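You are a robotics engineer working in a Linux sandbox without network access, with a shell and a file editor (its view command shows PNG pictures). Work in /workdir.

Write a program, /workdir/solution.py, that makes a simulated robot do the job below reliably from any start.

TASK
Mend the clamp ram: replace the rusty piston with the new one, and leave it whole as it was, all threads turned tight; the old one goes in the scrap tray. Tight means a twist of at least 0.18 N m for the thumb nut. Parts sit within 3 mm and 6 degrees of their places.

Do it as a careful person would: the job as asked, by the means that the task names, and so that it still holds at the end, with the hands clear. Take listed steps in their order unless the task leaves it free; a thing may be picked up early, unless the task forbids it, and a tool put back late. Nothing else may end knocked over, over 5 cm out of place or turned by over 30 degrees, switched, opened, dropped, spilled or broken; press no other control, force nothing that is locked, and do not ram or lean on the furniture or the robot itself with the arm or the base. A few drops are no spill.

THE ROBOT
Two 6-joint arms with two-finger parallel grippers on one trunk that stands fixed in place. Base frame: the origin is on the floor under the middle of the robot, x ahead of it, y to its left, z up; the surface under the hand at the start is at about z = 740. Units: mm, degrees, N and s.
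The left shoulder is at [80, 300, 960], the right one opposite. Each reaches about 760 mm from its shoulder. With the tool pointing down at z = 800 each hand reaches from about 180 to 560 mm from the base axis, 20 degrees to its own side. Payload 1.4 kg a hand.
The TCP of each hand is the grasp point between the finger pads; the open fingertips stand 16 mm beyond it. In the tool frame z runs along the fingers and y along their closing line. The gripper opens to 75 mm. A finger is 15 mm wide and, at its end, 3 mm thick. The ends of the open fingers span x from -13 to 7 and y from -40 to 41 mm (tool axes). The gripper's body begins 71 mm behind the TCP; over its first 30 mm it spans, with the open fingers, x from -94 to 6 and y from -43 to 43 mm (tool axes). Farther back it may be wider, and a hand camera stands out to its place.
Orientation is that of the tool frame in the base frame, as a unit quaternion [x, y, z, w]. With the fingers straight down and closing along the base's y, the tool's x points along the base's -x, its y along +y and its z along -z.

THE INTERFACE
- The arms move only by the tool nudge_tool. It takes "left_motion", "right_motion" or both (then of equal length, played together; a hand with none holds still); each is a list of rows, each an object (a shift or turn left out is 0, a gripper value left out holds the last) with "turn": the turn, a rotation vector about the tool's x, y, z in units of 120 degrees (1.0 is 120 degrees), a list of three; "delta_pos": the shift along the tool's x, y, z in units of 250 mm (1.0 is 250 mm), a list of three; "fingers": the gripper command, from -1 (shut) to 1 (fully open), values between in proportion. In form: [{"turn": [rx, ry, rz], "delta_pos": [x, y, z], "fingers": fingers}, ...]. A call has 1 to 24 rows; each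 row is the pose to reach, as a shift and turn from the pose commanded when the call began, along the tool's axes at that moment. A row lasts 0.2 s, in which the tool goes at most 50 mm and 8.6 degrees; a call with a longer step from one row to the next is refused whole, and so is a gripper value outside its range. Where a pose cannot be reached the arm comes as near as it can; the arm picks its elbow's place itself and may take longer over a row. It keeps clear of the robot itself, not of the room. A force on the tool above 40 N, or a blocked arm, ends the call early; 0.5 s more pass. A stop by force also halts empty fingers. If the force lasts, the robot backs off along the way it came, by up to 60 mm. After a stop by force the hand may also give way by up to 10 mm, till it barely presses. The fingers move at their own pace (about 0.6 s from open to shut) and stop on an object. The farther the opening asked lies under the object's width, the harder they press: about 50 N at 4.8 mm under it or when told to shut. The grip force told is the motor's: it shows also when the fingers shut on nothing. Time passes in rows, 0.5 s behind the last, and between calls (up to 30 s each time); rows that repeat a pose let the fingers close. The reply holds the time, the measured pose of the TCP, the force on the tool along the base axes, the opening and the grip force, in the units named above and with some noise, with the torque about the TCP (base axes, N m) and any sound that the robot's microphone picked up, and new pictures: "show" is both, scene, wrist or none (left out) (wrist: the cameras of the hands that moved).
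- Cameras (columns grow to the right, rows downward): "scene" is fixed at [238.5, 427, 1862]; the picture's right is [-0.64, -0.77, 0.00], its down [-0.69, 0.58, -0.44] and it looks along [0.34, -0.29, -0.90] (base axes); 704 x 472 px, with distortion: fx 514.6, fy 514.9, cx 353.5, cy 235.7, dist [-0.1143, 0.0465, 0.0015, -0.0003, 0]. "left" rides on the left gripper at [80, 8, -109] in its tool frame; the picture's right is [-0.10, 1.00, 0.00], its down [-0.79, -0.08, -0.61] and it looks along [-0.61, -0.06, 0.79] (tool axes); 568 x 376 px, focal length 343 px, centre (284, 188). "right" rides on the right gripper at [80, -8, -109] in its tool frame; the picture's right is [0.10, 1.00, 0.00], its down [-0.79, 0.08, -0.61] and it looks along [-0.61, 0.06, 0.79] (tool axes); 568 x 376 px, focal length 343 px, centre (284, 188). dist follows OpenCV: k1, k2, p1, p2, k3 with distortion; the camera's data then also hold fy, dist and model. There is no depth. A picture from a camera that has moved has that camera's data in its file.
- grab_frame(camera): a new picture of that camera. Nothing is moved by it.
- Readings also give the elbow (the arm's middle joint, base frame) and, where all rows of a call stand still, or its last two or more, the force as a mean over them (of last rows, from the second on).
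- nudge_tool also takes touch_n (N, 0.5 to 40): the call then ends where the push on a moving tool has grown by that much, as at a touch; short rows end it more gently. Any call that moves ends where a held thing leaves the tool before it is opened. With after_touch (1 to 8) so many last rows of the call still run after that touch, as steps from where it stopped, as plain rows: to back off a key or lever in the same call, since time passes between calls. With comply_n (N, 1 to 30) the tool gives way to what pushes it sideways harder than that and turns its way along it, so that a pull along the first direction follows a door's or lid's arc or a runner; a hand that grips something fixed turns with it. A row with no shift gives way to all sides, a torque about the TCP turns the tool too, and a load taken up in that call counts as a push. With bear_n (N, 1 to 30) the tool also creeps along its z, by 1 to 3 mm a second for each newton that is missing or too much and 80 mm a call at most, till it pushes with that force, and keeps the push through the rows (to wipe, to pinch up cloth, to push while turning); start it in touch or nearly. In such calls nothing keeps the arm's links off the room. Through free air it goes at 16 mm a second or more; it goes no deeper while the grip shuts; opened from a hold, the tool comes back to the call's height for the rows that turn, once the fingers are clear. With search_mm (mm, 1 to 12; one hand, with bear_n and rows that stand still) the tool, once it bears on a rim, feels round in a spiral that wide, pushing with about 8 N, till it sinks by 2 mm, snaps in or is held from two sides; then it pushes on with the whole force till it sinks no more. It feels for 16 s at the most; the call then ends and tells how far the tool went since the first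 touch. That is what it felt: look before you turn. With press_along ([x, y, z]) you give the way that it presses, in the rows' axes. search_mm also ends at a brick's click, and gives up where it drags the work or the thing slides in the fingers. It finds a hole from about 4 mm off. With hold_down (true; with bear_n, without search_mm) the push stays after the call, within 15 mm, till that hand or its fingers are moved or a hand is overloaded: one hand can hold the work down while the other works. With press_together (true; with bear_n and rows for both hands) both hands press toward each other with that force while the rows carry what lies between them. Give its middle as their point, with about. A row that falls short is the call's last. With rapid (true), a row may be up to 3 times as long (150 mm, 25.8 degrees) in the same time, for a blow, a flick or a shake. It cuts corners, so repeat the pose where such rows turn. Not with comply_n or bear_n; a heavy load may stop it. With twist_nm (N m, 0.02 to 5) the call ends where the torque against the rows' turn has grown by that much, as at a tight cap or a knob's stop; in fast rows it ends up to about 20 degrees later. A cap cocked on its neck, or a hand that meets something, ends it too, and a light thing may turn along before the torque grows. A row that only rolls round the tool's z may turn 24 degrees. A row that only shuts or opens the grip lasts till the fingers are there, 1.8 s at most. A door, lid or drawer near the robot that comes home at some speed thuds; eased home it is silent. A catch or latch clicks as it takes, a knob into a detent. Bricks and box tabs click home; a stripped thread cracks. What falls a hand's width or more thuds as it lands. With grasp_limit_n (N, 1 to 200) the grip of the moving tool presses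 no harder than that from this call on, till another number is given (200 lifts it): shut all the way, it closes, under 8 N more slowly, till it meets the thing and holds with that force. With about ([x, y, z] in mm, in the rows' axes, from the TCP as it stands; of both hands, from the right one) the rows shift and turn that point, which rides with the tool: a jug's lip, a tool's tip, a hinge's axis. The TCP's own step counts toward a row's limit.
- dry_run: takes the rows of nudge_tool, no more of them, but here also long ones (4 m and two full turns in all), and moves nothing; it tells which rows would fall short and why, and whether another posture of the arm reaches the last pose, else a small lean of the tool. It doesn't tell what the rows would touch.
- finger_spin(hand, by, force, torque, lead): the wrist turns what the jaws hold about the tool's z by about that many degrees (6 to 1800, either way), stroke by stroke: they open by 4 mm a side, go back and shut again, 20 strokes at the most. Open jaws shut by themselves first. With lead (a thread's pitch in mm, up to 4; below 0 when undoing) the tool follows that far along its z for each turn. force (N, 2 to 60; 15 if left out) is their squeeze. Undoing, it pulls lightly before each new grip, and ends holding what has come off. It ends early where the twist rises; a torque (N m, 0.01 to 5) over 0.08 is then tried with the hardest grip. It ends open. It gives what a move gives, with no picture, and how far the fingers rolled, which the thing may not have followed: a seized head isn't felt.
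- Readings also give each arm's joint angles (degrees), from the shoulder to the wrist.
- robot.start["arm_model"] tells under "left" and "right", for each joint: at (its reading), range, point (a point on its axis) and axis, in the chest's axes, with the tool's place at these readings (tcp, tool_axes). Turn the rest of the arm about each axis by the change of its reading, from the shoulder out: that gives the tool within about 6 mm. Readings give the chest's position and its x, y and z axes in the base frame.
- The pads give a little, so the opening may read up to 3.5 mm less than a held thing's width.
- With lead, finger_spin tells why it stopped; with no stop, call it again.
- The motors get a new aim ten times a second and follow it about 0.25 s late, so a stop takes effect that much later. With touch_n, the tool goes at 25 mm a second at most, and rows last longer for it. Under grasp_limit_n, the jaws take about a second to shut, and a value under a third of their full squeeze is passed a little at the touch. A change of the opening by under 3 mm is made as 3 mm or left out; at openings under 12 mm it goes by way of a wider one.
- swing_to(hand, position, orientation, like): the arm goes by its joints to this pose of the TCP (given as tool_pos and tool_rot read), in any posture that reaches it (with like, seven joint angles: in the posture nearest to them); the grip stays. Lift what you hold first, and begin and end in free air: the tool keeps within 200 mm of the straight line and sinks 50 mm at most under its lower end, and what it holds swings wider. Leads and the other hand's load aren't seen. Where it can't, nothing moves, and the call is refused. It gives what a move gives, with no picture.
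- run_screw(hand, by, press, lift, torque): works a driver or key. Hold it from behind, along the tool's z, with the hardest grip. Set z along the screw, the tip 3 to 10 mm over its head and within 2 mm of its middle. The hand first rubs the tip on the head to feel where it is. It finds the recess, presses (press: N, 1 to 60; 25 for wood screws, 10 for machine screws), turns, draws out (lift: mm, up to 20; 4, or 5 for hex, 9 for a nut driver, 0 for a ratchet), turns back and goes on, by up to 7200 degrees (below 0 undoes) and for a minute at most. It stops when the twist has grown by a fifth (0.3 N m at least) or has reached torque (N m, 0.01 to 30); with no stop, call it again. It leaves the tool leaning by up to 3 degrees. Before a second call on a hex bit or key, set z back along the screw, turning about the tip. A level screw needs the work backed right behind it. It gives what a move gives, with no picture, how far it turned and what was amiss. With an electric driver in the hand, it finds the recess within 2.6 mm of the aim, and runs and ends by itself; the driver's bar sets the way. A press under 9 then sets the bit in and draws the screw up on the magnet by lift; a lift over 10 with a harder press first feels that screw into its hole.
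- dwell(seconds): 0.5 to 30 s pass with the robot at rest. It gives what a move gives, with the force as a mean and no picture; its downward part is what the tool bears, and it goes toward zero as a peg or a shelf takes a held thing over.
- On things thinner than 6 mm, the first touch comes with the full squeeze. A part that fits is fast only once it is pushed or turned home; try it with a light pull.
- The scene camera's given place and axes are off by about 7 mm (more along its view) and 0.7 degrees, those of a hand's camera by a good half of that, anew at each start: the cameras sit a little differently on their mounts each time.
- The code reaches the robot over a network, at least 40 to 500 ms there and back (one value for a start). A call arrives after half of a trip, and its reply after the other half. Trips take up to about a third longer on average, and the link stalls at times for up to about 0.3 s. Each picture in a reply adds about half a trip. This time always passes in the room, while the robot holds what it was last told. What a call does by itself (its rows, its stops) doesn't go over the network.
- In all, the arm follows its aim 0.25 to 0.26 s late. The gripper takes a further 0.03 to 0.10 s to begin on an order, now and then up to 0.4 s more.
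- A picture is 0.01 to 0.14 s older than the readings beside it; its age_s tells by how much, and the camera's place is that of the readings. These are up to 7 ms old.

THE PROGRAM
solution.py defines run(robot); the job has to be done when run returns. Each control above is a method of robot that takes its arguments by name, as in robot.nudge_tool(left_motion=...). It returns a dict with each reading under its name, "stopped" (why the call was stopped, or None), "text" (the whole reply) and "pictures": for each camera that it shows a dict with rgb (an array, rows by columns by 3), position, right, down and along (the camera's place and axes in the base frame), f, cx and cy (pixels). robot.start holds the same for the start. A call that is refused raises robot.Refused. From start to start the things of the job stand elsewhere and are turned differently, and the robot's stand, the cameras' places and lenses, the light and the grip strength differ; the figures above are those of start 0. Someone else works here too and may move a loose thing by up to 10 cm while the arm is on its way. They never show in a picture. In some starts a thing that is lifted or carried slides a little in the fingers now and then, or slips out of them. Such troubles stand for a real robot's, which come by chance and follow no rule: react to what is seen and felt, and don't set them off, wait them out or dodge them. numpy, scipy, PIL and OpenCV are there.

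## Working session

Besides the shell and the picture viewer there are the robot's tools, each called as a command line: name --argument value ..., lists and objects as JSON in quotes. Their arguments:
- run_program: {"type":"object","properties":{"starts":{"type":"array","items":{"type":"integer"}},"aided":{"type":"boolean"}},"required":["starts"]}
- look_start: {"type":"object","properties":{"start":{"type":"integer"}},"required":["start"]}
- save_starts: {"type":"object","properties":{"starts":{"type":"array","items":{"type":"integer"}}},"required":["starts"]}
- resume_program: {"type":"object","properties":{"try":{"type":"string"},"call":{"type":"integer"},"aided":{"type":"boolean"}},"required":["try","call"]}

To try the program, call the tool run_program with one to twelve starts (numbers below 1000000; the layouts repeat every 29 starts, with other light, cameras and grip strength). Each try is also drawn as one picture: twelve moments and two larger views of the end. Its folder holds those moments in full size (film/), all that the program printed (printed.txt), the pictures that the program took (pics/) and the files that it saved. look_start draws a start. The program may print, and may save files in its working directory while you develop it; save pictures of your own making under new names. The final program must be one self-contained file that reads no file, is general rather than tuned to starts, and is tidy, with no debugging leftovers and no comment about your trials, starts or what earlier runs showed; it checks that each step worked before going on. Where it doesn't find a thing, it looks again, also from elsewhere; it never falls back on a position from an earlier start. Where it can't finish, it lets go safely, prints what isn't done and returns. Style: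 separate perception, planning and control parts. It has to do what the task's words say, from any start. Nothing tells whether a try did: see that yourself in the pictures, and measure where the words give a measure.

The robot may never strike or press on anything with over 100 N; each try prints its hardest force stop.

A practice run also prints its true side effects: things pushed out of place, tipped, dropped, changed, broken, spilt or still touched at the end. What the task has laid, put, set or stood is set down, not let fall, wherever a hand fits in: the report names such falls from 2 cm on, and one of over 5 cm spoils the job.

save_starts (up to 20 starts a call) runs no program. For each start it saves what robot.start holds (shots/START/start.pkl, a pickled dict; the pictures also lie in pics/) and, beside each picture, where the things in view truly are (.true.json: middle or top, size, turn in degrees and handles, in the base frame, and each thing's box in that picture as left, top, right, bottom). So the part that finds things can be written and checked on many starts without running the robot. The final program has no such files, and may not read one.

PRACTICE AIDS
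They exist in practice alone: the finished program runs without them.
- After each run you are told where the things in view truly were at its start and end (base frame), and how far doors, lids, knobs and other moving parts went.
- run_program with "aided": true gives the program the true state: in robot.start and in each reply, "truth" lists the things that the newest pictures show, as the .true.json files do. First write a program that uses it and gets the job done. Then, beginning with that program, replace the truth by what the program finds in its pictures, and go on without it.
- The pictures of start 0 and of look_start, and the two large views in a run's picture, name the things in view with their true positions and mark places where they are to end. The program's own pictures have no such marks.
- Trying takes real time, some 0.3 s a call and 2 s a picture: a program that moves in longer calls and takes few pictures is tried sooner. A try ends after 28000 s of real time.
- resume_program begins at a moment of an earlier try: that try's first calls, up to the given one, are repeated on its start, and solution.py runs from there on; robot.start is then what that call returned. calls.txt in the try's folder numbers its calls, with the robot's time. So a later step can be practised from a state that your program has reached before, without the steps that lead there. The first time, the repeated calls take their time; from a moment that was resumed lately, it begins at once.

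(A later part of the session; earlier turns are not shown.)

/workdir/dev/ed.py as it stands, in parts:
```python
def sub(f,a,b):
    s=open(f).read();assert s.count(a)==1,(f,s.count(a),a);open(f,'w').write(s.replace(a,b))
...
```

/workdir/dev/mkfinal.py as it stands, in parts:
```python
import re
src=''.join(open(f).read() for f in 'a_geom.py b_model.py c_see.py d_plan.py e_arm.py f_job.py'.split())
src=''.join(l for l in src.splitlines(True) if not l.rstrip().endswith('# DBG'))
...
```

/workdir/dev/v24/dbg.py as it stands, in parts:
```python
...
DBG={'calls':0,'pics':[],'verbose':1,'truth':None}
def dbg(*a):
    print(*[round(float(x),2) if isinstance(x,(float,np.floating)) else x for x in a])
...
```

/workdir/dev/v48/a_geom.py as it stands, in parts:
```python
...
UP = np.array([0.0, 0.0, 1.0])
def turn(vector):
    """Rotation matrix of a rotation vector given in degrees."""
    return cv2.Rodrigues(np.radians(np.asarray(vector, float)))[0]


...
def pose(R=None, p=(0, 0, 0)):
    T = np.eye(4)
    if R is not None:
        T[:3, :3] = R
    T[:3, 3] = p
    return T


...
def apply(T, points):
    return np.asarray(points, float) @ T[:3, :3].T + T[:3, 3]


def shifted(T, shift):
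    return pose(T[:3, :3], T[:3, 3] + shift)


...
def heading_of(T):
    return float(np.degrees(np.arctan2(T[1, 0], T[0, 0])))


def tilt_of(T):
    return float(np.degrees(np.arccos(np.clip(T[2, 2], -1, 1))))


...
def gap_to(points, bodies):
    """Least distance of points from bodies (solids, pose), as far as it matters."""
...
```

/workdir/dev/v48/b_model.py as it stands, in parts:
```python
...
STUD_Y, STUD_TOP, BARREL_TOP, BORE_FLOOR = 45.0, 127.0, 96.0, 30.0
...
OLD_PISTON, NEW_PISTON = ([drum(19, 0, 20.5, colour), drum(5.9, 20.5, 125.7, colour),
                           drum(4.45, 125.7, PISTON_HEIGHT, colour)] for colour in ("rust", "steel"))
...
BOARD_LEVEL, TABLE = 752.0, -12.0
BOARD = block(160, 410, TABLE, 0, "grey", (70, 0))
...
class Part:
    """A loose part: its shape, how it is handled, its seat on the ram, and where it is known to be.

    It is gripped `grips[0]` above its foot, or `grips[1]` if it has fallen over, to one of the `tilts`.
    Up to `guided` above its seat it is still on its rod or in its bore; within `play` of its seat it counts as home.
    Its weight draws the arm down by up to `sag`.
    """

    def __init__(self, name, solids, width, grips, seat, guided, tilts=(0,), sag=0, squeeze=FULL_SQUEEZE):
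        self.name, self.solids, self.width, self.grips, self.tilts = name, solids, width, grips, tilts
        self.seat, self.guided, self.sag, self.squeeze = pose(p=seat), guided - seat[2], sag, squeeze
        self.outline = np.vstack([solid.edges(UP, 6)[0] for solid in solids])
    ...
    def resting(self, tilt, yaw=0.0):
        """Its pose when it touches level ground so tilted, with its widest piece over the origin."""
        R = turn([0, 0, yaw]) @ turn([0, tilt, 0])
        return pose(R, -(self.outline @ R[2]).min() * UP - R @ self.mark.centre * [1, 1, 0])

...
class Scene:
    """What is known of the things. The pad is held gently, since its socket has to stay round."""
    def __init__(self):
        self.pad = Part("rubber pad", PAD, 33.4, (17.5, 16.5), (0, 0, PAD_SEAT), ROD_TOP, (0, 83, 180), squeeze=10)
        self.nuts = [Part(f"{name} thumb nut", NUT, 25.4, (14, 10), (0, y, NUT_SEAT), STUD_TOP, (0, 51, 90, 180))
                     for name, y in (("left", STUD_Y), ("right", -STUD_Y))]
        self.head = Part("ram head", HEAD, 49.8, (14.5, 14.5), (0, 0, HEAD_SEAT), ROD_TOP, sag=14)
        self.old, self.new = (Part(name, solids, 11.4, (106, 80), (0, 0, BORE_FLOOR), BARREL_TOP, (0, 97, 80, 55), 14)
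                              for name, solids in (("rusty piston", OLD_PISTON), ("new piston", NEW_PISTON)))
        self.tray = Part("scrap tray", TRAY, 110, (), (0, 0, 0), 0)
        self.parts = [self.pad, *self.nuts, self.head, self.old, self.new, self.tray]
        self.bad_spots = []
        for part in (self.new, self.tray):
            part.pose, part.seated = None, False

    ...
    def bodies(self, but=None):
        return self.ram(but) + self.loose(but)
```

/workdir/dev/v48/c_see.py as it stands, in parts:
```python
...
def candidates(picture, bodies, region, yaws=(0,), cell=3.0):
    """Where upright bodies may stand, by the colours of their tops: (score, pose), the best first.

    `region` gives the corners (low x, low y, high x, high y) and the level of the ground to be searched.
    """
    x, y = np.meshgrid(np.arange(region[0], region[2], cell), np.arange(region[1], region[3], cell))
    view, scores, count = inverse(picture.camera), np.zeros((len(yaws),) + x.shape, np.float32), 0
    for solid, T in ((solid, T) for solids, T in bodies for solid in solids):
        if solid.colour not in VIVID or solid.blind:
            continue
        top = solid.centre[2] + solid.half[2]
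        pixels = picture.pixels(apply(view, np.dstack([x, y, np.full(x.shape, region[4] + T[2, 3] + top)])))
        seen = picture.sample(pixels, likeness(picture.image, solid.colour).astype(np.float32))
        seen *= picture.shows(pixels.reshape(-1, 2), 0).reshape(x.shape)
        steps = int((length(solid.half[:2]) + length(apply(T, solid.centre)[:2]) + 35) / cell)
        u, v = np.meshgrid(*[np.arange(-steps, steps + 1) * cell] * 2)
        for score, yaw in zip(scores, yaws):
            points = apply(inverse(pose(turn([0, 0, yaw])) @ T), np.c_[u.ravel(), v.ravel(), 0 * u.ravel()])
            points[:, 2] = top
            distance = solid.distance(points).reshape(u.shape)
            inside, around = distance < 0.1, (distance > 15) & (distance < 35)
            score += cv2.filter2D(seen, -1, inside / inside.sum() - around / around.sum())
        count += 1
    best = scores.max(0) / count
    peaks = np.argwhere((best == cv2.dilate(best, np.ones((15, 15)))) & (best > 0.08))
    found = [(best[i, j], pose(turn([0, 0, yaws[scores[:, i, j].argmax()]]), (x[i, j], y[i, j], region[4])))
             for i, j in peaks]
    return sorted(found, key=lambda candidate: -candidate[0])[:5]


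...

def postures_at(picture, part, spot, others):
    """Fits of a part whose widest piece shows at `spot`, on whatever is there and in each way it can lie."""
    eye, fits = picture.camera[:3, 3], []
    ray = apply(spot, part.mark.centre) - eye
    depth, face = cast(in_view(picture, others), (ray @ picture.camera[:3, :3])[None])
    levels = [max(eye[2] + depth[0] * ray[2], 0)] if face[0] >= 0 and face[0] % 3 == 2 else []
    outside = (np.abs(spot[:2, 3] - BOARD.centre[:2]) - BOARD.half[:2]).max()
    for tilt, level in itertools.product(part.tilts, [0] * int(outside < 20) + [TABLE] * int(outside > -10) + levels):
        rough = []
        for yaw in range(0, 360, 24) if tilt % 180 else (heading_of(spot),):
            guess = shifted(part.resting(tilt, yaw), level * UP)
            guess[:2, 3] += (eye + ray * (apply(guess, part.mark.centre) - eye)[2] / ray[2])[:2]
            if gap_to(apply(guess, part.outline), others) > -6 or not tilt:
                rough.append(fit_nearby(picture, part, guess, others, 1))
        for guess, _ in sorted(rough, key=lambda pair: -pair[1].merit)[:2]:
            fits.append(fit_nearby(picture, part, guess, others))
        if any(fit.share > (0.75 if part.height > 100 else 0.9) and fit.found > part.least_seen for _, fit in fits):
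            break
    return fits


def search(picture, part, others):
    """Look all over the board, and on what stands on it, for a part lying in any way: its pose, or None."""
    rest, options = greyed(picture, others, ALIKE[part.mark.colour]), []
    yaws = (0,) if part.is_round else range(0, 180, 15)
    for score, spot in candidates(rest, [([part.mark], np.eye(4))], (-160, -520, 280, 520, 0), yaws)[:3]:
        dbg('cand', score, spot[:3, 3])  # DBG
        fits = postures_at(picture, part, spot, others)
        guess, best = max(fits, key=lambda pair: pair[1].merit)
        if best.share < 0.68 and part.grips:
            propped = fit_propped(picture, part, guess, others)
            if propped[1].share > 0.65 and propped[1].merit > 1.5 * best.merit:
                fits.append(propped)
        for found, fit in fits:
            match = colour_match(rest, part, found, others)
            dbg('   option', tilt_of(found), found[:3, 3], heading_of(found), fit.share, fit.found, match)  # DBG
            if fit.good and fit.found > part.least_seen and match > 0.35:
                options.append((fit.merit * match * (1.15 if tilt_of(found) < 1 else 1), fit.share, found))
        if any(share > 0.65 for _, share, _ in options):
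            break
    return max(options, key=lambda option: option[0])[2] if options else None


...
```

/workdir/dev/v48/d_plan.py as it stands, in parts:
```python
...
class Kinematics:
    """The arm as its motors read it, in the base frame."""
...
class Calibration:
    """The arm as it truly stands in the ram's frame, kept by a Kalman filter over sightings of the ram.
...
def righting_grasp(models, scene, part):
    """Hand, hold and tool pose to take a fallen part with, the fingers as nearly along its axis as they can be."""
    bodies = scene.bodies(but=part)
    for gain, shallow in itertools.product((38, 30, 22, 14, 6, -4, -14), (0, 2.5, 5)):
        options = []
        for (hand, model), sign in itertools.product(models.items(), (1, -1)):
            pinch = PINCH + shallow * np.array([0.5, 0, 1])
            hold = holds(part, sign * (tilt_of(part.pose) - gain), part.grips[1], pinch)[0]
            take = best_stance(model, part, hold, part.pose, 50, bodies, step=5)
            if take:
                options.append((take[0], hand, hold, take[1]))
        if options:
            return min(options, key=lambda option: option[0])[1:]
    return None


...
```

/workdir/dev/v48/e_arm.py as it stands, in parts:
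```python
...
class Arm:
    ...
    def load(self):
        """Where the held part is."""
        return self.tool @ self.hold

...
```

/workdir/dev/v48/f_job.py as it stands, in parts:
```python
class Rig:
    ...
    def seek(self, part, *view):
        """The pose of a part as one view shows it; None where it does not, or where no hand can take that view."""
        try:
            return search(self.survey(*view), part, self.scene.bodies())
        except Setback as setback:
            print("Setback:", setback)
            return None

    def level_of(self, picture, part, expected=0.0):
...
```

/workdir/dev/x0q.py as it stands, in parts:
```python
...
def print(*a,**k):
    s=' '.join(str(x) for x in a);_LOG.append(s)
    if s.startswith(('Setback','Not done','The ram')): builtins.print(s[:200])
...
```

View /tmp/a.png

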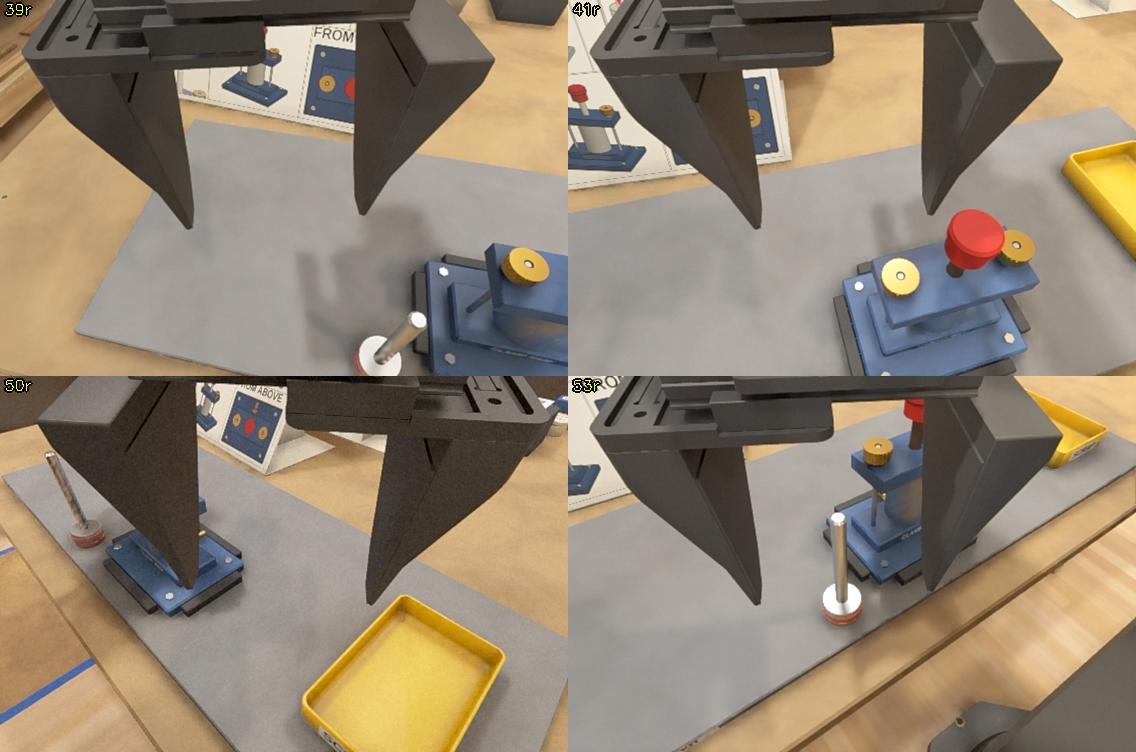

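```bash
cd /workdir; sed -n '/DONE put the rusty/,/DONE fit the new/p' runs/048_start219/log.txt | grep -a "Setback\|LEVEL\|INSERTED\|fit new\|fit ram\|MISFIT" | cut -c1-130 | tail -42; for s in 218 219 217; do echo == $s; grep -a "twists\|LEVEL .* thumb" runs/048_start$s/log.txt | cut -c1-260 | tail -16; done
```

```text
[247]   fit new piston 0.51 32 [0.72 0.99 1.02 0.97 0.45 1.  ]
[247]   fit new piston 0.51 32 [0.72 0.99 1.02 0.97 0.45 1.  ]
[247]   fit new piston 0.55 38 [0.68 0.99 0.96 0.97 0.42 1.  ]
[247]   fit new piston 0.39 29 [0.66 1.   3.   0.99 0.43 1.  ]
[247]   fit new piston 0.4 34 [0.64 1.   2.97 0.99 0.46 1.  ]
[247]   fit new piston 0.34 30 [0.63 1.   2.98 1.   0.45 1.  ]
[247]   fit new piston 0.33 33 [0.6  0.99 0.92 0.98 0.47 1.  ]
[247]   fit new piston 0.35 34 [0.57 0.99 0.88 0.98 0.47 1.  ]
[247]   fit new piston 0.35 36 [0.55 0.99 0.98 0.98 0.45 1.  ]
[247]   fit new piston 0.35 35 [0.49 1.   2.89 0.99 0.39 1.  ]
[247]   fit new piston 0.37 39 [0.44 1.   2.31 0.99 0.33 1.  ]
[247]   fit new piston 0.36 39 [0.42 1.   2.99 0.99 0.31 1.  ]
[247]   fit new piston 0.37 42 [0.41 1.   3.   0.99 0.31 1.  ]
[247]   fit new piston 0.38 47 [0.38 0.98 1.3  0.99 0.3  1.  ]
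[247]   fit new piston 0.45 75 [0.34 0.98 0.61 0.8  0.29 1.  ]
[247]   fit new piston 0.26 55 [0.37 0.98 0.7  0.88 0.32 1.  ]
[247]   fit new piston 0.27 57 [0.37 0.98 0.69 0.87 0.31 1.  ]
[247]   fit new piston 0.2 44 [0.45 0.98 0.82 0.98 0.35 1.  ]
[247]   fit new piston 0.24 60 [0.4  0.98 0.65 0.84 0.33 1.  ]
   LEVEL new piston None
Setback: the new piston is not seen in its place
[253]   fit ram 0.71 455 [0.56 0.43 0.45 0.1  0.12 0.12]
[253]   fit new piston 0.82 68 [0.89 0.67 1.65 0.48 0.71 1.  ]
[253]   fit new piston 0.82 68 [0.89 0.67 1.65 0.48 0.71 1.  ]
[253]   fit new piston 0.8 69 [0.89 0.66 1.66 0.47 0.71 1.  ]
[253]   fit new piston 0.71 64 [0.9  0.65 2.69 0.52 0.77 1.  ]
[253]   fit new piston 0.71 69 [0.88 0.64 1.77 0.48 0.7  1.  ]
[253]   fit new piston 0.62 66 [0.89 0.63 3.   0.54 0.82 1.  ]
[253]   fit new piston 0.59 64 [0.89 0.62 3.   0.54 0.82 1.  ]
[253]   fit new piston 0.58 66 [0.89 0.61 3.   0.54 0.83 1.  ]
[253]   fit new piston 0.53 66 [0.88 0.6  3.   0.55 0.83 1.  ]
[253]   fit new piston 0.52 66 [0.87 0.58 1.51 0.52 0.77 1.  ]
[253]   fit new piston 0.52 70 [0.87 0.57 1.51 0.51 0.76 1.  ]
[253]   fit new piston 0.47 68 [0.86 0.56 1.61 0.52 0.76 1.  ]
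[253]   fit new piston 0.47 69 [0.86 0.55 1.6  0.52 0.76 1.  ]
[253]   fit new piston 0.44 70 [0.82 0.53 2.1  0.55 0.85 1.  ]
[253]   fit new piston 0.49 88 [0.8  0.48 1.09 0.49 0.75 1.  ]
[253]   fit new piston 0.48 87 [0.8  0.49 1.09 0.51 0.79 1.  ]
[253]   fit new piston 0.39 84 [0.8  0.48 1.25 0.54 0.85 1.  ]
[253]   fit new piston 0.33 74 [0.79 0.52 1.56 0.57 0.86 1.  ]
[253]   fit new piston 0.26 66 [0.81 0.51 1.52 0.59 0.85 1.  ]
   LEVEL new piston 1.35
== 218
   LEVEL left thumb nut 2.25
   LEVEL left thumb nut 1.54
   LEVEL left thumb nut 0.91
   LEVEL right thumb nut 5.13
   LEVEL right thumb nut 1.74
   LEVEL right thumb nut 1.0
   LEVEL right thumb nut 0.44
   twists 168 [ 0.08  0.01  0.05 -0.02  0.06  0.03  0.    0.04  0.01  0.04  0.02  0.07  0.02 -0.02]
   twists 336 [ 0.08  0.01  0.05 -0.02  0.06  0.03  0.    0.04  0.01  0.04  0.02  0.07  0.02 -0.02  0.01  0.    0.03  0.    0.03 -0.01  0.08  0.02  0.04  0.04  0.06  0.01  0.    0.03]
   twists 504 [ 0.08  0.01  0.05 -0.02  0.06  0.03  0.    0.04  0.01  0.04  0.02  0.07  0.02 -0.02  0.01  0.    0.03  0.    0.03 -0.01  0.08  0.02  0.04  0.04  0.06  0.01  0.    0.03  0.06  0.04  0.06  0.06  0.04  0.02  0.04  0.02
   twists 582 [ 0.08  0.01  0.05 -0.02  0.06  0.03  0.    0.04  0.01  0.04  0.02  0.07  0.02 -0.02  0.01  0.    0.03  0.    0.03 -0.01  0.08  0.02  0.04  0.04  0.06  0.01  0.    0.03  0.06  0.04  0.06  0.06  0.04  0.02  0.04  0.02
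   twists 198 [0.08 0.06 0.1  0.09 0.18 0.09 0.15 0.13 0.1  0.11 0.16 0.16 0.15 0.18 0.25 0.28 0.19 0.27 0.31 0.23 0.22 0.26 0.3  0.3  0.27 0.27 0.17]
   twists 246 [0.08 0.06 0.1  0.09 0.18 0.09 0.15 0.13 0.1  0.11 0.16 0.16 0.15 0.18 0.25 0.28 0.19 0.27 0.31 0.23 0.22 0.26 0.3  0.3  0.27 0.27 0.17 0.09 0.31 0.32 0.36 0.29 0.32 0.29 0.33]
   twists 18 [0.2  0.51]
   LEVEL left thumb nut 0.13
   LEVEL right thumb nut 0
== 219
   LEVEL right thumb nut 2.26
   LEVEL right thumb nut 1.64
   LEVEL right thumb nut 1.02
   LEVEL right thumb nut 0.38
   twists 156 [ 0.05  0.01 -0.01  0.03 -0.    0.02  0.02  0.02  0.05  0.03 -0.    0.01 -0.  ]
   twists 312 [ 0.05  0.01 -0.01  0.03 -0.    0.02  0.02  0.02  0.05  0.03 -0.    0.01 -0.   -0.01  0.02 -0.03  0.04  0.02  0.01  0.07  0.03  0.06 -0.    0.04  0.04  0.03]
   twists 468 [ 0.05  0.01 -0.01  0.03 -0.    0.02  0.02  0.02  0.05  0.03 -0.    0.01 -0.   -0.01  0.02 -0.03  0.04  0.02  0.01  0.07  0.03  0.06 -0.    0.04  0.04  0.03  0.05  0.04  0.01 -0.    0.02  0.02  0.02  0.02 -0.    0.05
   twists 624 [ 0.05  0.01 -0.01  0.03 -0.    0.02  0.02  0.02  0.05  0.03 -0.    0.01 -0.   -0.01  0.02 -0.03  0.04  0.02  0.01  0.07  0.03  0.06 -0.    0.04  0.04  0.03  0.05  0.04  0.01 -0.    0.02  0.02  0.02  0.02 -0.    0.05
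   twists 666 [ 0.05  0.01 -0.01  0.03 -0.    0.02  0.02  0.02  0.05  0.03 -0.    0.01 -0.   -0.01  0.02 -0.03  0.04  0.02  0.01  0.07  0.03  0.06 -0.    0.04  0.04  0.03  0.05  0.04  0.01 -0.    0.02  0.02  0.02  0.02 -0.    0.05
   twists 108 [0.09 0.1  0.13 0.08 0.11 0.19 0.18 0.1  0.14 0.16 0.09 0.17]
   twists 216 [0.09 0.1  0.13 0.08 0.11 0.19 0.18 0.1  0.14 0.16 0.09 0.17 0.17 0.12 0.11 0.11 0.22 0.15 0.1  0.22 0.15 0.14 0.14 0.15 0.15 0.13 0.2  0.24]
   twists 324 [0.09 0.1  0.13 0.08 0.11 0.19 0.18 0.1  0.14 0.16 0.09 0.17 0.17 0.12 0.11 0.11 0.22 0.15 0.1  0.22 0.15 0.14 0.14 0.15 0.15 0.13 0.2  0.24 0.16 0.15 0.15 0.25 0.18 0.25 0.26 0.2  0.21 0.23 0.22 0.28 0.23 0.19 0.25
   twists 414 [0.09 0.1  0.13 0.08 0.11 0.19 0.18 0.1  0.14 0.16 0.09 0.17 0.17 0.12 0.11 0.11 0.22 0.15 0.1  0.22 0.15 0.14 0.14 0.15 0.15 0.13 0.2  0.24 0.16 0.15 0.15 0.25 0.18 0.25 0.26 0.2  0.21 0.23 0.22 0.28 0.23 0.19 0.25
   twists 12 [0.5]
   LEVEL left thumb nut 0.34
   LEVEL right thumb nut 0
== 217
   LEVEL left thumb nut 4.87
   LEVEL left thumb nut 2.31
   LEVEL left thumb nut 1.75
   LEVEL left thumb nut 0.98
   LEVEL right thumb nut 5.38
   LEVEL right thumb nut 2.1
   LEVEL right thumb nut 1.48
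   LEVEL right thumb nut 0.94
   twists 168 [ 0.05  0.03  0.03  0.02  0.04  0.01  0.04 -0.02  0.01  0.01  0.03  0.02  0.05  0.01]
   twists 336 [ 0.05  0.03  0.03  0.02  0.04  0.01  0.04 -0.02  0.01  0.01  0.03  0.02  0.05  0.01 -0.04 -0.01 -0.03  0.01  0.01  0.   -0.01 -0.02  0.02  0.01  0.    0.    0.01  0.04]
   twists 384 [ 0.05  0.03  0.03  0.02  0.04  0.01  0.04 -0.02  0.01  0.01  0.03  0.02  0.05  0.01 -0.04 -0.01 -0.03  0.01  0.01  0.   -0.01 -0.02  0.02  0.01  0.    0.    0.01  0.04  0.08  0.16  0.27  0.33  0.39  0.45]
   twists 186 [0.06 0.14 0.13 0.16 0.2  0.12 0.14 0.09 0.19 0.18 0.22 0.28 0.23 0.28 0.25 0.25 0.27 0.24 0.17 0.29 0.2  0.19 0.27 0.34 0.41 0.4 ]
   twists 12 [0.58]
   LEVEL left thumb nut 0.29
   LEVEL right thumb nut 0
```

```bash
cd /workdir; python3 - <<'E'
import glob,re
for f in sorted(glob.glob('runs/04[48]_start*/log.txt')):
    L=open(f,errors='ignore').read()
    try: seg=L[L.index('DONE screw on the right'):L.index('DONE tighten')]
    except ValueError: continue
    tw=[(int(m.group(1)),[float(x) for x in m.group(2).split()]) for m in re.finditer(r'twists (\d+) \[([^\]]*)\]',seg)]
    out=[]
    for i,(a,t) in enumerate(tw):
        if i+1==len(tw) or tw[i+1][1][:len(t)]!=t: out.append(f"{a}({max(t[-3:]):.2f})")
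    pre=L[L.index('DONE fit the ram head'):L.index('DONE screw on the right')]
    ll=re.findall(r'LEVEL left thumb nut (\S+)',pre)[-1:];rl=re.findall(r'LEVEL right thumb nut (\S+)',pre)[-1:]
    fin=re.findall(r'LEVEL (?:left|right) thumb nut (\S+)',L[L.index('DONE tighten'):])
    print(f[5:17],ll,rl,out,fin)
E
```

```text
044_start200 ['0.91'] ['0.89'] ['294(0.48)', '204(0.42)', '24(0.41)'] ['0.36', '0']
044_start201 ['1.05'] ['0.89'] ['138(0.43)', '150(0.41)', '36(0.54)'] ['0.26', '0']
044_start202 ['0.92'] ['0.86'] ['192(0.47)', '228(0.42)', '18(0.46)'] ['0.08', '0']
044_start203 ['0.75'] ['0.97'] ['42(0.47)', '222(0.40)', '18(0.46)'] ['0.31', '0.2']
044_start204 ['0.74'] ['0.63'] ['798(0.53)', '150(0.41)', '24(0.55)'] ['0', '0']
044_start205 ['0.74'] ['0.61'] ['258(0.41)', '228(0.49)', '30(0.62)'] ['0', '0']
044_start207 ['0.58'] ['0.77'] ['96(0.50)', '240(0.38)', '12(0.58)'] ['0.33', '0.2']
044_start208 ['1.06'] ['0.53'] ['156(0.43)', '156(0.41)', '30(0.54)'] ['0.42', '0']
044_start209 ['0.99'] ['1.04'] ['222(0.48)', '288(0.38)', '30(0.56)'] ['0.35', '0.23']
044_start210 ['0.98'] ['0.94'] ['264(0.48)', '108(0.43)', '24(0.49)'] ['0.19', '0']
048_start161 ['0.87'] ['0.98'] ['90(0.50)', '168(0.42)', '30(0.58)'] ['0.36', '1.09']
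048_start206 ['0.76'] ['0.51'] ['60(0.53)', '198(0.40)', '30(0.51)'] ['0.37', '0.18']
048_start211 ['0.49'] ['1.02'] ['96(0.47)', '168(0.42)', '12(0.60)'] ['0.21', '0.33']
048_start212 ['0.82'] ['0.82'] ['186(0.56)', '258(0.46)', '30(0.58)'] ['0.32', '0.38']
048_start213 ['0.75'] ['0.56'] ['156(0.53)', '198(0.45)', '18(0.49)'] ['0.47', '0.12']
048_start214 ['0.62'] ['1.1'] ['396(0.60)', '150(0.39)', '36(0.52)'] ['0.54', '0.2']
048_start215 ['0.83'] ['0.84'] ['180(0.49)', '246(0.36)', '12(0.54)'] ['0.15', '0']
048_start216 ['0.92'] ['0.98'] ['390(0.55)', '228(0.44)', '30(0.40)'] ['0.38', '0']
048_start217 ['0.98'] ['0.94'] ['384(0.45)', '186(0.41)', '12(0.58)'] ['0.29', '0']
048_start218 ['0.91'] ['0.44'] ['582(0.45)', '246(0.33)', '18(0.51)'] ['0.13', '0']
048_start219 ['0.2'] ['0.38'] ['666(0.50)', '414(0.44)', '12(0.50)'] ['0.34', '0']
048_start220 ['1.02'] ['0.74'] ['180(0.44)', '210(0.35)', '30(0.53)'] ['0.45', '0.62']
```

```bash
cd /workdir/dev; cat > /tmp/e.py <<'E'
from ed import *
sub('c_see.py',"    return sorted(found, key=lambda candidate: -candidate[0])[:5]\n","    return sorted(found, key=lambda candidate: -candidate[0])\n")
sub('c_see.py',"""    for score, spot in candidates(rest, [([part.mark], np.eye(4))], (-160, -520, 280, 520, 0), yaws)[:3]:
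        dbg('cand', score, spot[:3, 3])  # DBG
""","""    spots = [(score * (1 if off_board(spot) < 10 else 0.4), spot)
             for score, spot in candidates(rest, [([part.mark], np.eye(4))], (-160, -520, 280, 520, 0), yaws)]
    for _, spot in sorted(spots, key=lambda candidate: -candidate[0])[:3]:
        dbg('cand', _, spot[:3, 3])  # DBG
""")
sub('c_see.py',"""    outside = (np.abs(spot[:2, 3] - BOARD.centre[:2]) - BOARD.half[:2]).max()
    for tilt, level in itertools.product(part.tilts, [0] * int(outside < 20) + [TABLE] * int(outside > -10) + levels):
""","""    grounds = [0] * int(off_board(spot) < 20) + [TABLE] * int(off_board(spot) > -10)
    for tilt, level in itertools.product(part.tilts, grounds + levels):
""")
sub('c_see.py',"def postures_at(",'''def off_board(T):
    """How far a place lies outside the board's rim; below 0 inside it."""
    return (np.abs(T[:2, 3] - BOARD.centre[:2]) - BOARD.half[:2]).max()


def postures_at(''')
sub('f_job.py',"""            except Setback as setback:
                print("Setback:", setback)
                self.upset = True
""","""            except (Setback, self.robot.Refused, ValueError, cv2.error) as setback:
                dbg(__import__('traceback').format_exc()) if not isinstance(setback, Setback) else 0  # DBG
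                print("Setback:", setback)
                self.upset = True
""")
E
PYTHONPATH=. python3 /tmp/e.py; python3 mkfinal.py; cat dbg.py | head -70
```

```text
1972 lines; long: []
used once: ['BORDER_REPLICATE', 'INTER_AREA', 'INTER_LINEAR', 'INTER_NEAREST', 'MORPH_ELLIPSE']
import pickle,os,sys,time
np.set_printoptions(suppress=True,linewidth=220,precision=2)
DBG={'calls':0,'pics':[],'verbose':1,'truth':None}
def dbg(*a):
    print(*[round(float(x),2) if isinstance(x,(float,np.floating)) else x for x in a])
def dbg_call(arm,what,options,opening,n):
    r=arm.reply
    DBG.setdefault('log',[]).append((DBG['calls'],arm.hand,arm.want,arm.side,arm.q,r['stopped'],options,n,arm.force,arm.torque,arm.opening,arm.model.slack))
    extra={k:v for k,v in r.items() if not(k.startswith(('left_','right_','chest','stopped in')) or k in('text','pictures','truth','time','stopped') or 'allow' in k)}
    if DBG['verbose'] or r['stopped'] or extra:
        dbg(f"[{DBG['calls']}]",r['time'],arm.hand[0],what,n,options or '',np.ravel(opening)[-1] if opening is not None else '','p',np.round(arm.tool[:3,3],1),'F',np.round(arm.force,1),'Tz',arm.torque[2],'w',arm.opening,arm.squeeze,(r['stopped'] or '')[:90],extra or '')
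def dbg_picture(arm,p):
    p.n=DBG['calls'];DBG['pics'].append({'n':p.n,'hand':arm.hand,'opening':arm.opening,'mount':arm.mount,'camera':p.camera,'q':p.q,'fits':[],'truth':DBG['truth']})
def dbg_fit(name,p,fit,targets):
    if DBG['pics']: DBG['pics'][-1]['fits'].append((name,[([(s.is_round,s.centre,s.half,s.colour,s.blind) for s in so],fit.correction@T) for so,T in targets],fit.share,fit.found))
    dbg(f"[{DBG['calls']}]   fit",name,fit.share,fit.found,np.sqrt(np.diag(fit.covariance)))
class Spy:
    def __init__(s,r): s.r=r;s.start=r.start;s.Refused=r.Refused
    def __getattr__(s,n):
        f=getattr(s.r,n)
        def g(**k):
            o=f(**k)
            if n!='dry_run': DBG['calls']+=1
            if 'truth' in o: DBG['truth']=o['truth']
            return o
        return g
def dbg_save():
    pickle.dump(DBG['pics'],open('pics.pkl','wb'));pickle.dump(DBG.get('log'),open('log.pkl','wb'))
def truth(name):
    return [(np.array(t['centre']),t['yaw'],t['tilt']) for t in DBG['truth'] if t['name']==name]
class _P(pickle.Pickler):
    def persistent_id(s,o):
        if isinstance(o,Spy): return 'robot'
        if isinstance(o,type) and globals().get(o.__name__) is o and o.__module__==Spy.__module__: return 'c:'+o.__name__
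        if isinstance(o,list):
            for k in('BARREL','HEAD','NUT','PAD','OLD_PISTON','NEW_PISTON','TRAY'):
                if globals().get(k) is o: return 'c:'+k
def dbg_checkpoint(name,state):
    _P(open(f'ck_{name}.pkl','wb')).dump((DBG['calls'],DBG['truth'],state));print('CHECKPOINT',name,'call',DBG['calls'])
def dbg_restore(robot,run,name):
    import glob
    class U(pickle.Unpickler):
        def persistent_load(s,p): return robot if p=='robot' else globals()[p[2:]]
    DBG['calls'],DBG['truth'],state=U(open(glob.glob(f'/workdir/runs/{run}*/ck_{name}.pkl')[0],'rb')).load();return state
def dbg_true(job,part):
    if not DBG['truth'] or part.pose is None: return
    B=DBG.setdefault('c',truth('ram barrel')[0][0]*[1,1,0]+752*UP if truth('ram barrel') else None)
    if B is None: del DBG['c'];return
    mine=apply(part.pose,[0,0,part.height/2]);T=truth(part.name.replace('left ','').replace('right ',''))
    if T:
        t=min(T,key=lambda t:length(t[0]-B-mine));dbg('      true',part.name,t[0]-B,t[1],t[2],'mine',np.round(mine,1),heading_of(part.pose),tilt_of(part.pose))
```

```bash
cd /workdir/dev; N=8 timeout 570 sh mk_m.sh "11 1 2 1" "20 2 2 1" "3 7 1 2" "17 4 2 1"; sh mk.sh x0q.py x1.py; mkdir -p v49; cp a_geom.py b_model.py c_see.py d_plan.py e_arm.py f_job.py v49/
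```

```text
   1 @@ moved new piston [ 22.92 248.07   0.  ]
   1 @@ slip new piston 149 -> [ 31.63 120.51  21.36] 97
   1 Setback: the new piston slipped out of the fingers
   6 Setback: no hand can get at the new piston
RESULT ['20', '2', '2', '1'] [435.  60.] FAIL sim 545 cpu 94 {}
   1 @@ moved new piston [ -4.98 139.57   0.  ]
   1 @@ slip new piston 4 -> [ -8.25 140.94   0.  ] 0
   1 Setback: the new piston slipped out of the fingers
RESULT ['11', '1', '2', '1'] [385. 160.] OK sim 1025 cpu 109 {'HIT left new piston': 199}
   1 @@ slip left thumb nut 148 -> [ -0.05 113.27  12.77] 90
   1 Setback: the left thumb nut slipped out of the fingers
RESULT ['3', '7', '1', '2'] [435. 110.] OK sim 1167 cpu 126 {'HIT left board': 310, 'HIT left left thumb nut': 313}
   1 @@ moved new piston [150.55 214.39   0.  ]
   1 @@ slip ram head 158 -> [ -25.34 -143.05    0.  ] 0
   1 Setback: the ram head slipped out of the fingers
RESULT ['17', '4', '2', '1'] [485. 160.] OK sim 1052 cpu 114 {}
```

```bash
cd /workdir/dev; ls v49; tail -3 ../solution.py; grep -an "@@\|Setback\|true\|PICK\|PARK\|DONE" /tmp/m/20_2_2_1.txt | cut -c1-160 | tail -30; sed -n 26,96p mock.py
```

```text
a_geom.py
b_model.py
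c_see.py
d_plan.py
e_arm.py
f_job.py
        dbg_save();open('log.txt','w').write('\n'.join(_LOG)+'\n')
def exp(robot):
    Job(robot).do()
288:PARK [ -10. -170.    0.] 0.0
294:      true right thumb nut [  -8.51 -169.24   39.32] -149 0 mine [  -8.4 -169.1   39.3] -59.96 0.11
308:      true right thumb nut [  -9.87 -170.1     8.86] -149 0 mine [  -9.7 -170.     8.6] -59.98 0.0
309:DONE take off the right thumb nut 345.3 372.2
312:PICK ram head left -90.0 24.0 tilt 0.0
337:      true ram head [ -1.33   0.74 189.79] 0 1 mine [ -1.3   0.8 189.8] 0.02 0.68
338:PARK [130. 150.   0.] 0.0
343:      true ram head [128.93 150.48  38.24] 90 0 mine [129.  150.   38.2] 89.97 0.45
355:      true ram head [130.25 150.79  10.41] 90 0 mine [130.3 150.5  10.4] 90.22 0.0
356:DONE take off the ram head 414.3 377.4
363:      true scrap tray [  50. -300.   15.] 90 0 mine [  50.1 -299.9   15. ] -90.04 0.0
365:PICK rusty piston right 45.0 32.0 tilt 0.0
387:      true rusty piston [ -2.28  -2.05 177.85] 0 1 mine [ -2.3  -1.8 177.7] -45.14 0.56
392:      true rusty piston [  49.97 -301.33  124.  ] -45 0 mine [  50.  -300.6  124. ] -90.08 0.17
407:      true scrap tray [  50. -300.   15.] 90 0 mine [  50.  -299.8   15.1] -90.02 0.0
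411:      true scrap tray [  50. -300.   15.] 90 0 mine [  50.5 -299.5   15.2] -90.06 0.0
413:DONE put the rusty piston in the scrap tray 419.7 468.0
416:PICK new piston left 0.0 16.0 tilt 0.0
421:      true new piston [ 22.92 248.07  64.  ] 111 0 mine [ 23.4 247.9  63.1] -0.0 0.0
424:      true new piston [ 22.92 248.07  64.  ] 111 0 mine [ 23.1 248.1  63.7] -0.0 0.0
428:      true new piston [ 22.92 248.07  64.  ] 111 0 mine [ 23.  248.3  63.9] -0.0 0.0
435:      true new piston [ 20.21 247.47  89.55] 111 1 mine [ 20.5 247.6  89.3] -90.01 0.81
436:@@ slip new piston 149 -> [ 31.63 120.51  21.36] 97
440:Setback: the new piston slipped out of the fingers
460:Setback: no hand can get at the new piston
479:Setback: no hand can get at the new piston
498:Setback: no hand can get at the new piston
517:Setback: no hand can get at the new piston
536:Setback: no hand can get at the new piston
555:Setback: no hand can get at the new piston
    def tool(s,h,q=None): return s.W@s.kin[h].forward((s.q[h] if q is None else q)+s.off[h])
    def reply(s,stopped=None,**k):
        r=dict(stopped=stopped,text='',time=round(s.t,1),**k)
        for h in s.q:
            T=s.kin[h].forward(s.q[h]);r.update({h+'_tool_pos':T[:3,3],h+'_tool_rot':Rotation.from_matrix(T[:3,:3]).as_quat(),h+'_joint angles':np.insert(s.q[h],2,0),h+'_grip_width':s.w[h],h+'_grip_force':40 if s.held[h] or s.w[h]<1 else 0,h+'_contact_force':np.zeros(3),h+'_torque':np.array([0,0,s.tz[h]])})
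        r['truth']=[dict(name='ram barrel',centre=s.c+63*UP,yaw=0,tilt=0)]+[dict(name=p.name.replace('left ','').replace('right ',''),centre=apply(p.pose,[0,0,p.height/2])+s.c,yaw=round(heading_of(p.pose)),tilt=round(tilt_of(p.pose))) for p in s.S.parts]
        return r
    def land(s,p,xy,tilts,spread):
        for i in range(500):
            g=shifted(p.resting(s.rng.choice(tilts),s.rng.uniform(0,360)),np.r_[xy+s.rng.normal(0,spread+i/5,2),0]);o=apply(g,p.outline)
            if clearance(o+[0,0,0],s.S.bodies(but=p))>-0.01 and clearance(o+3*UP,s.S.bodies(but=p))>2.9 and (np.abs(o[:,:2]-BOARD.centre[:2])<BOARD.half[:2]).all(): break
        p.pose=g;p.seated=False;p.ax=None
    def let_go(s,h,slip=False):
        p=s.held[h][0];s.held[h]=None;s.tz[h]=0
        if p.ax is not None:
            p.pose=pose(turn([0,0,0 if p is s.S.head else heading_of(p.pose)]),np.r_[p.ax,p.seat[2,3]+(max(p.thread,0) if p.thread is not None else 0)]);p.seated=True;return
        low=apply(p.pose,p.outline)[:,2].min()
        if low>6 and not slip: s.note('FALL',p.name,'',round(low))
        if low>25 or tilt_of(p.pose)>17: s.land(p,p.pose[:2,3],p.tilts if low>25 else p.tilts[1:2] or (0,),10+low/5)
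        else: p.pose=pose(turn([0,0,heading_of(p.pose)]),p.pose[:3,3]*[1,1,0]+UP*4*(length(p.pose[:2,3]-s.S.tray.pose[:2,3])<45))
        if slip: print('@@ slip',p.name,round(low),'->',p.pose[:3,3],round(tilt_of(p.pose)))
    def place(s,h,cmd):
        s.cmd[h]=cmd;cmd=cmd+(s.sagq[h] if s.held[h] and s.held[h][0].sag else 0);q=s.free[h]=np.clip(s.free[h],cmd-s.drag[h],cmd+s.drag[h]);T=s.tool(h,q);shift=np.zeros(3)
        if s.held[h]:
            p,hold=s.held[h];L=T@hold;lev=L[2,3]-p.seat[2,3];sup=4*(length(L[:2,3]-s.S.tray.pose[:2,3])<45)+L[2,3]-apply(L,p.outline)[:,2].min()
            if p.ax is None and lev<p.guided:
                for ax in ([n.seat[:2,3] for n in s.S.nuts] if p in s.S.nuts else [p.seat[:2,3]]):
                    d=length(L[:2,3]-ax)
                    if d<2.2 and p.pose[2,3]-p.seat[2,3]>p.guided-0.5: p.ax=ax
                    elif d<p.radius: sup=p.seat[2,3]+p.guided
            if p.ax is not None:
                sup=p.seat[2,3]
                if p is s.S.head and abs(wrap(heading_of(L),180))>2.5 and p.pose[2,3]>sup+30.5: sup+=31
                if p.thread is not None:
                    p.thread=min(6,p.thread+wrap(heading_of(L)-heading_of(p.pose))/360*(p.pose[2,3]<sup+7));sup+=max(p.thread,0);s.tz[h]=max(0,-p.thread*360*0.015)
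                    if p.thread<5.9: shift[2]=sup-L[2,3]
                shift[:2]=p.ax-L[:2,3]
                if lev+shift[2]>p.guided+0.5: p.ax=None;shift[:2]=0
            shift[2]=max(shift[2],sup-L[2,3]) if shift[2]>=0 else shift[2]
            if length(shift)>0.01: q=s.kin[h].solve(inverse(s.W)@shifted(T,shift),q,s.off[h])[0]
        s.q[h]=s.free[h]=q;T=s.tool(h);mine=s.held[h] and s.held[h][0]
        if mine: mine.pose=T@s.held[h][1]
        pts=apply(T,hand_points(round(s.w[h])))
        if pts[:,2].min()<175:
            if pts[:,2].min()<-1: s.note('HIT',h,'board',round(pts[:,2].min(),1))
            for nm,b in [('barrel',(BARREL,np.eye(4)))]+[(p.name,p.body) for p in s.S.parts if p is not mine]:
                d=clearance(pts+[0,0,1000],[]) and min(so.distance(apply(inverse(b[1]),pts)).min() for so in b[0]) if cdist([b[1][:2,3]],pts[:,:2]).min()<110 else 9
                if d<-1: s.note('HIT',h,nm,round(d,1))
        if mine and mine.ax is None and mine.pose[2,3]<300:
            o=apply(mine.pose,mine.outline);d=clearance(o,s.S.bodies(but=mine))
            if d<-2.5: s.note('LOADHIT',h,mine.name,round(d,1))
        o='left' if h=='right' else 'right'
        if length(s.tool(o)[:3,3]-T[:3,3])<450:
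            d=cdist(pts[::3],apply(s.tool(o),hand_points(75))[::3]).min()
            if d<25: s.note('HANDS','','',round(d))
    def fingers(s,h,w):
        if s.held[h]:
            if w>s.w[h]+2: s.let_go(h);s.w[h]=w
            return
        if w<s.w[h]:
            T=s.tool(h);ys=np.arange(-s.w[h]/2,s.w[h]/2,0.25);best=None
            for p in s.S.parts[:-1]:
                for dx,dz in((0,0),(0,4),(0,7),(3,0),(-4,0),(0,-4)):
                    pts=apply(inverse(p.pose)@T,PINCH+[dx,0,dz]+np.outer(ys,[0,1,0]));ins=ys[np.min([so.distance(pts) for so in p.solids],0)<0]
                    if len(ins) and (best is None or np.ptp(ins)>best[0]): best=np.ptp(ins),p,(ins[0]+ins[-1])/2
            if best and best[0]>w:
                _,p,y=best;hold=inverse(T)@p.pose;hold[1,3]-=y;s.held[h]=p,hold;s.w[h]=best[0]-0.4;p.seated=False
                if abs(y)>3: s.note('OFFGRIP',h,p.name,round(y,1))
                s.slipat=s.rng.integers(1,7) if s.slips and (not s.only or s.only in p.name) and s.rng.random()<(0.2 if not s.only else 0.6) else -1
                return
        s.w[h]=w
```

```bash
cd /workdir; for d in runs/0[2-4]*_start*; do f=$d/printed.txt; [ -f $f ] && grep -aH "slipped out" $f | cut -c6-90; done | sort | uniq -c | tail -40; ls -d runs/03[158]_* runs/04[48]_* runs/026_* | wc -l; sed -n 440,462p /tmp/m/20_2_2_1.txt | cut -c1-140
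```

```text
      1 022_start24/printed.txt:Setback: the ram head slipped out of the fingers
      1 022_start7/printed.txt:Setback: the ram head slipped out of the fingers
      1 024_start42/printed.txt:Setback: the right thumb nut slipped out of the fingers
      1 026_start67/printed.txt:Setback: the ram head slipped out of the fingers
      1 026_start71/printed.txt:Setback: the left thumb nut slipped out of the fingers
      1 026_start87/printed.txt:Setback: the ram head slipped out of the fingers
      1 035_start126/printed.txt:Setback: the right thumb nut slipped out of the fingers
      1 038_start137/printed.txt:Setback: the right thumb nut slipped out of the fingers
      1 038_start139/printed.txt:Setback: the ram head slipped out of the fingers
      1 038_start145/printed.txt:Setback: the right thumb nut slipped out of the fingers
56
Setback: the new piston slipped out of the fingers
[205] 494.0 l restart 0   p [ 27.3 134.4 261.9] F [0. 0. 0.] Tz 0.0 w 0 40  
         sag [ 0.03 -0.18 -0.21 -0.05 -0.    0.03]
[206] 495.3 l nudge 2  14 p [ 27.3 134.4 261.9] F [0. 0. 0.] Tz 0.0 w 14.0 0  
[207] 498.6 l nudge 12   p [-65.9 158.4 204.7] F [0. 0. 0.] Tz 0.0 w 14.0 0  
         sag [-0.04 -0.07 -0.08 -0.04 -0.02  0.02]
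[208]   fit ram 0.96 626
   sight left [ 0.03  0.1   0.01 -0.02  0.   -0.03] 
cand 0.23 [ 53. 125.   0.]
   option 0.0 [ 56.08 137.41  -0.17] 0.0 0.29 10 0.03
   option 97.0 [ 31.97 120.33  20.67] -140.8 0.97 173 0.97
   option 97.0 [ 31.85 120.37  20.89] -140.81 0.97 172 0.97
[209] 502.4 l nudge 12   p [-35.2 179.9 185.9] F [0. 0. 0.] Tz 0.0 w 14.0 0  
         sag [-0.03 -0.05 -0.05 -0.03 -0.02  0.02]
[210]   fit ram 0.98 346
   sight left [ 0.14  0.15  0.21  0.02 -0.01  0.02] 
cand 0.14 [ 38. 134.   0.]
   option 0.0 [ 29.65 140.3    0.01] -0.0 0.43 33 0.0
   option 97.0 [ 31.85 120.28  20.97] -140.83 0.99 203 0.98
   option 97.0 [ 31.65 120.47  21.45] -140.84 0.99 203 0.97
Setback: no hand can get at the new piston
[211] 502.9 l restart 0   p [-35.2 179.9 185.9] F [0. 0. 0.] Tz 0.0 w 14.0 0  
         sag [-0.03 -0.05 -0.05 -0.03 -0.02  0.02]
```

```bash
cd /workdir/dev; cat > /tmp/cov.py <<'E'
import os,sys
os.environ['OMP_NUM_THREADS']=os.environ['OPENBLAS_NUM_THREADS']='1'
exec(''.join(open(f).read() for f in 'a_geom.py b_model.py c_see.py d_plan.py'.split()))
import pickle,time
st=pickle.load(open('../shots/0/start.pkl','rb'));rng=np.random.default_rng(int(sys.argv[1]))
res=[];t0=time.time()
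while time.time()-t0<240:
    c=np.array([rng.choice([335,385,435,485]),rng.choice([10,60,110,160]),752.])
    models={h:Calibration(Kinematics(st,h),pose(p=-c)) for h in('left','right')}
    S=Scene();S.tray.pose=pose(turn([0,0,90]),(50,-300,0))
    for p in S.parts[:-1]: p.pose,p.seated=None,False
    p=S.new
    while True:
        xy=rng.uniform([-80,-200],[180,300]);g=shifted(p.resting(97,rng.uniform(0,360)),np.r_[xy,0])
        o=apply(g,np.vstack([p.outline,np.outer(np.arange(20,128,3),UP)]))
        if gap_to(apply(g,p.outline),S.bodies(but=p))>0 and gap_to(o[len(p.outline):],S.bodies(but=p))>6 and (np.abs(o[:,:2]-BOARD.centre[:2])<BOARD.half[:2]).all(): break
    p.pose=g;out=None
    for gr in (80,55,105,40):
        p.grips=(106,gr)
        r=righting_grasp(models,S,p)
        if r: out=gr;break
    res.append(out)
    if out!=80: print(c[:2],xy.round(),round(heading_of(g)),out,flush=True)
from collections import Counter
print(Counter(res))
E
python3 /tmp/cov.py 1 > /tmp/c1.txt & python3 /tmp/cov.py 2 > /tmp/c2.txt; wait; tail -15 /tmp/c1.txt; tail -15 /tmp/c2.txt
```

```text
[435. 110.] [  79. -130.] 142 55
[435.  10.] [ 99. -70.] -106 None
[485. 110.] [ 114. -180.] 124 None
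[485. 110.] [ 49. 237.] -142 55
[435. 110.] [96. 82.] -19 55
[485.  60.] [134. 128.] -133 None
[385.  60.] [ 116. -123.] -132 40
[485. 160.] [113. 205.] -149 None
[435.  10.] [115.  35.] 130 None
[435.  10.] [ 111. -155.] -141 None
[485. 160.] [150. 152.] 52 None
[385. 160.] [ 27. 151.] 120 55
[485.  60.] [103. 159.] 99 55
[435. 160.] [139. 165.] 132 None
Counter({80: 603, None: 91, 55: 28, 40: 9, 105: 3})
[485. 110.] [121. -29.] -136 None
[485.  60.] [97. 65.] 129 None
[485. 160.] [137. -20.] 89 None
[485.  10.] [ 86. -16.] -158 None
[485.  10.] [  38. -148.] 166 55
[435. 160.] [ 178. -199.] -102 None
[385. 110.] [ 102. -161.] -120 55
[435.  10.] [ 138. -156.] -132 None
[435.  60.] [156. -30.] -127 None
[485. 110.] [154. -73.] 100 None
[435.  10.] [96. 67.] 170 None
[485. 110.] [  52. -134.] 117 None
[485.  60.] [155. 102.] -90 None
[385. 110.] [174. 279.] -106 55
Counter({80: 486, None: 103, 55: 30, 40: 7, 105: 1})
```

```bash
cd /workdir/dev; cat > /tmp/e.py <<'E'
from ed import *
sub('d_plan.py',"""    for gain, shallow in itertools.product((38, 30, 22, 14, 6, -4, -14), (0, 2.5, 5)):
""","""    for gain, height, shallow in itertools.product((38, 30, 22, 14, 6, -4, -14, -26, -40), part.grips[1:], (0, 2.5, 5)):
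""")
sub('d_plan.py',"sign * (tilt_of(part.pose) - gain), part.grips[1], pinch)[0]","sign * (tilt_of(part.pose) - gain), height, pinch)[0]")
sub('b_model.py',"or `grips[1]` if it has fallen over, to one of the `tilts`.","or at one of the other `grips` if it has fallen over to one of the `tilts`.")
sub('b_model.py',"""        self.old, self.new = (Part(name, solids, 11.4, (106, 80), (0, 0, BORE_FLOOR), BARREL_TOP, (0, 97, 80, 55), 14)
                              for name, solids in (("rusty piston", OLD_PISTON), ("new piston", NEW_PISTON)))
""","""        self.old, self.new = (
            Part(name, solids, 11.4, (106, 80, 55), (0, 0, BORE_FLOOR), BARREL_TOP, (0, 97, 80, 55), sag=14)
            for name, solids in (("rusty piston", OLD_PISTON), ("new piston", NEW_PISTON)))
""")
E
PYTHONPATH=. python3 /tmp/e.py; python3 mkfinal.py
python3 - <<'E'
s=open('/tmp/cov.py').read()
a=s.index("    for gr in (80,55");b=s.index("    res.append")
s=s[:a]+"    r=righting_grasp(models,S,p)\n    if r: out=int(round(97-np.degrees(np.arccos(-r[1][2,2]))))\n"+s[b:]
s=s.replace("if out!=80:","if out is None or out<-15:").replace("<240","<120")
open('/tmp/cov.py','w').write(s)
E
python3 /tmp/cov.py 1 > /tmp/c1.txt & python3 /tmp/cov.py 2 > /tmp/c2.txt; wait; tail -12 /tmp/c1.txt; tail -12 /tmp/c2.txt
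```

```text
1973 lines; long: []
used once: ['BORDER_REPLICATE', 'INTER_AREA', 'INTER_LINEAR', 'INTER_NEAREST', 'MORPH_ELLIPSE']
[435.  60.] [101.   6.] -176 None
[485.  60.] [134.  46.] -117 None
[485. 160.] [145. -21.] -104 None
[485.  60.] [  11. -112.] -156 -26
[385.  60.] [ 125. -123.] -118 -26
[485. 160.] [132.  84.] -92 None
[485.  60.] [114.  40.] 127 -40
[435.  60.] [ 152. -111.] -107 None
[435.  10.] [166.  80.] 115 -40
[485.  60.] [83. 79.] 149 -26
[485.  10.] [ 80. 298.] 175 -26
Counter({38: 165, 6: 37, None: 37, 30: 24, 22: 22, 14: 22, -4: 21, -14: 15, -26: 14, -40: 9})
[435.  60.] [  61. -111.] -155 -26
[385. 110.] [117. -90.] 161 -26
[485.  60.] [95. -2.] 116 -40
[435.  10.] [132. 189.] 128 -26
[385. 160.] [ 150. -103.] -108 None
[485.  60.] [  56. -104.] 138 None
[435. 160.] [ 146. -165.] -114 None
[385.  10.] [101.  30.] 131 -26
[435. 160.] [130.  43.] 113 -26
[485. 110.] [129.   1.] 71 None
[485. 160.] [112. -69.] 128 None
Counter({38: 167, None: 35, 30: 34, 14: 25, 22: 24, 6: 23, -26: 20, -4: 20, -14: 19, -40: 10})
```

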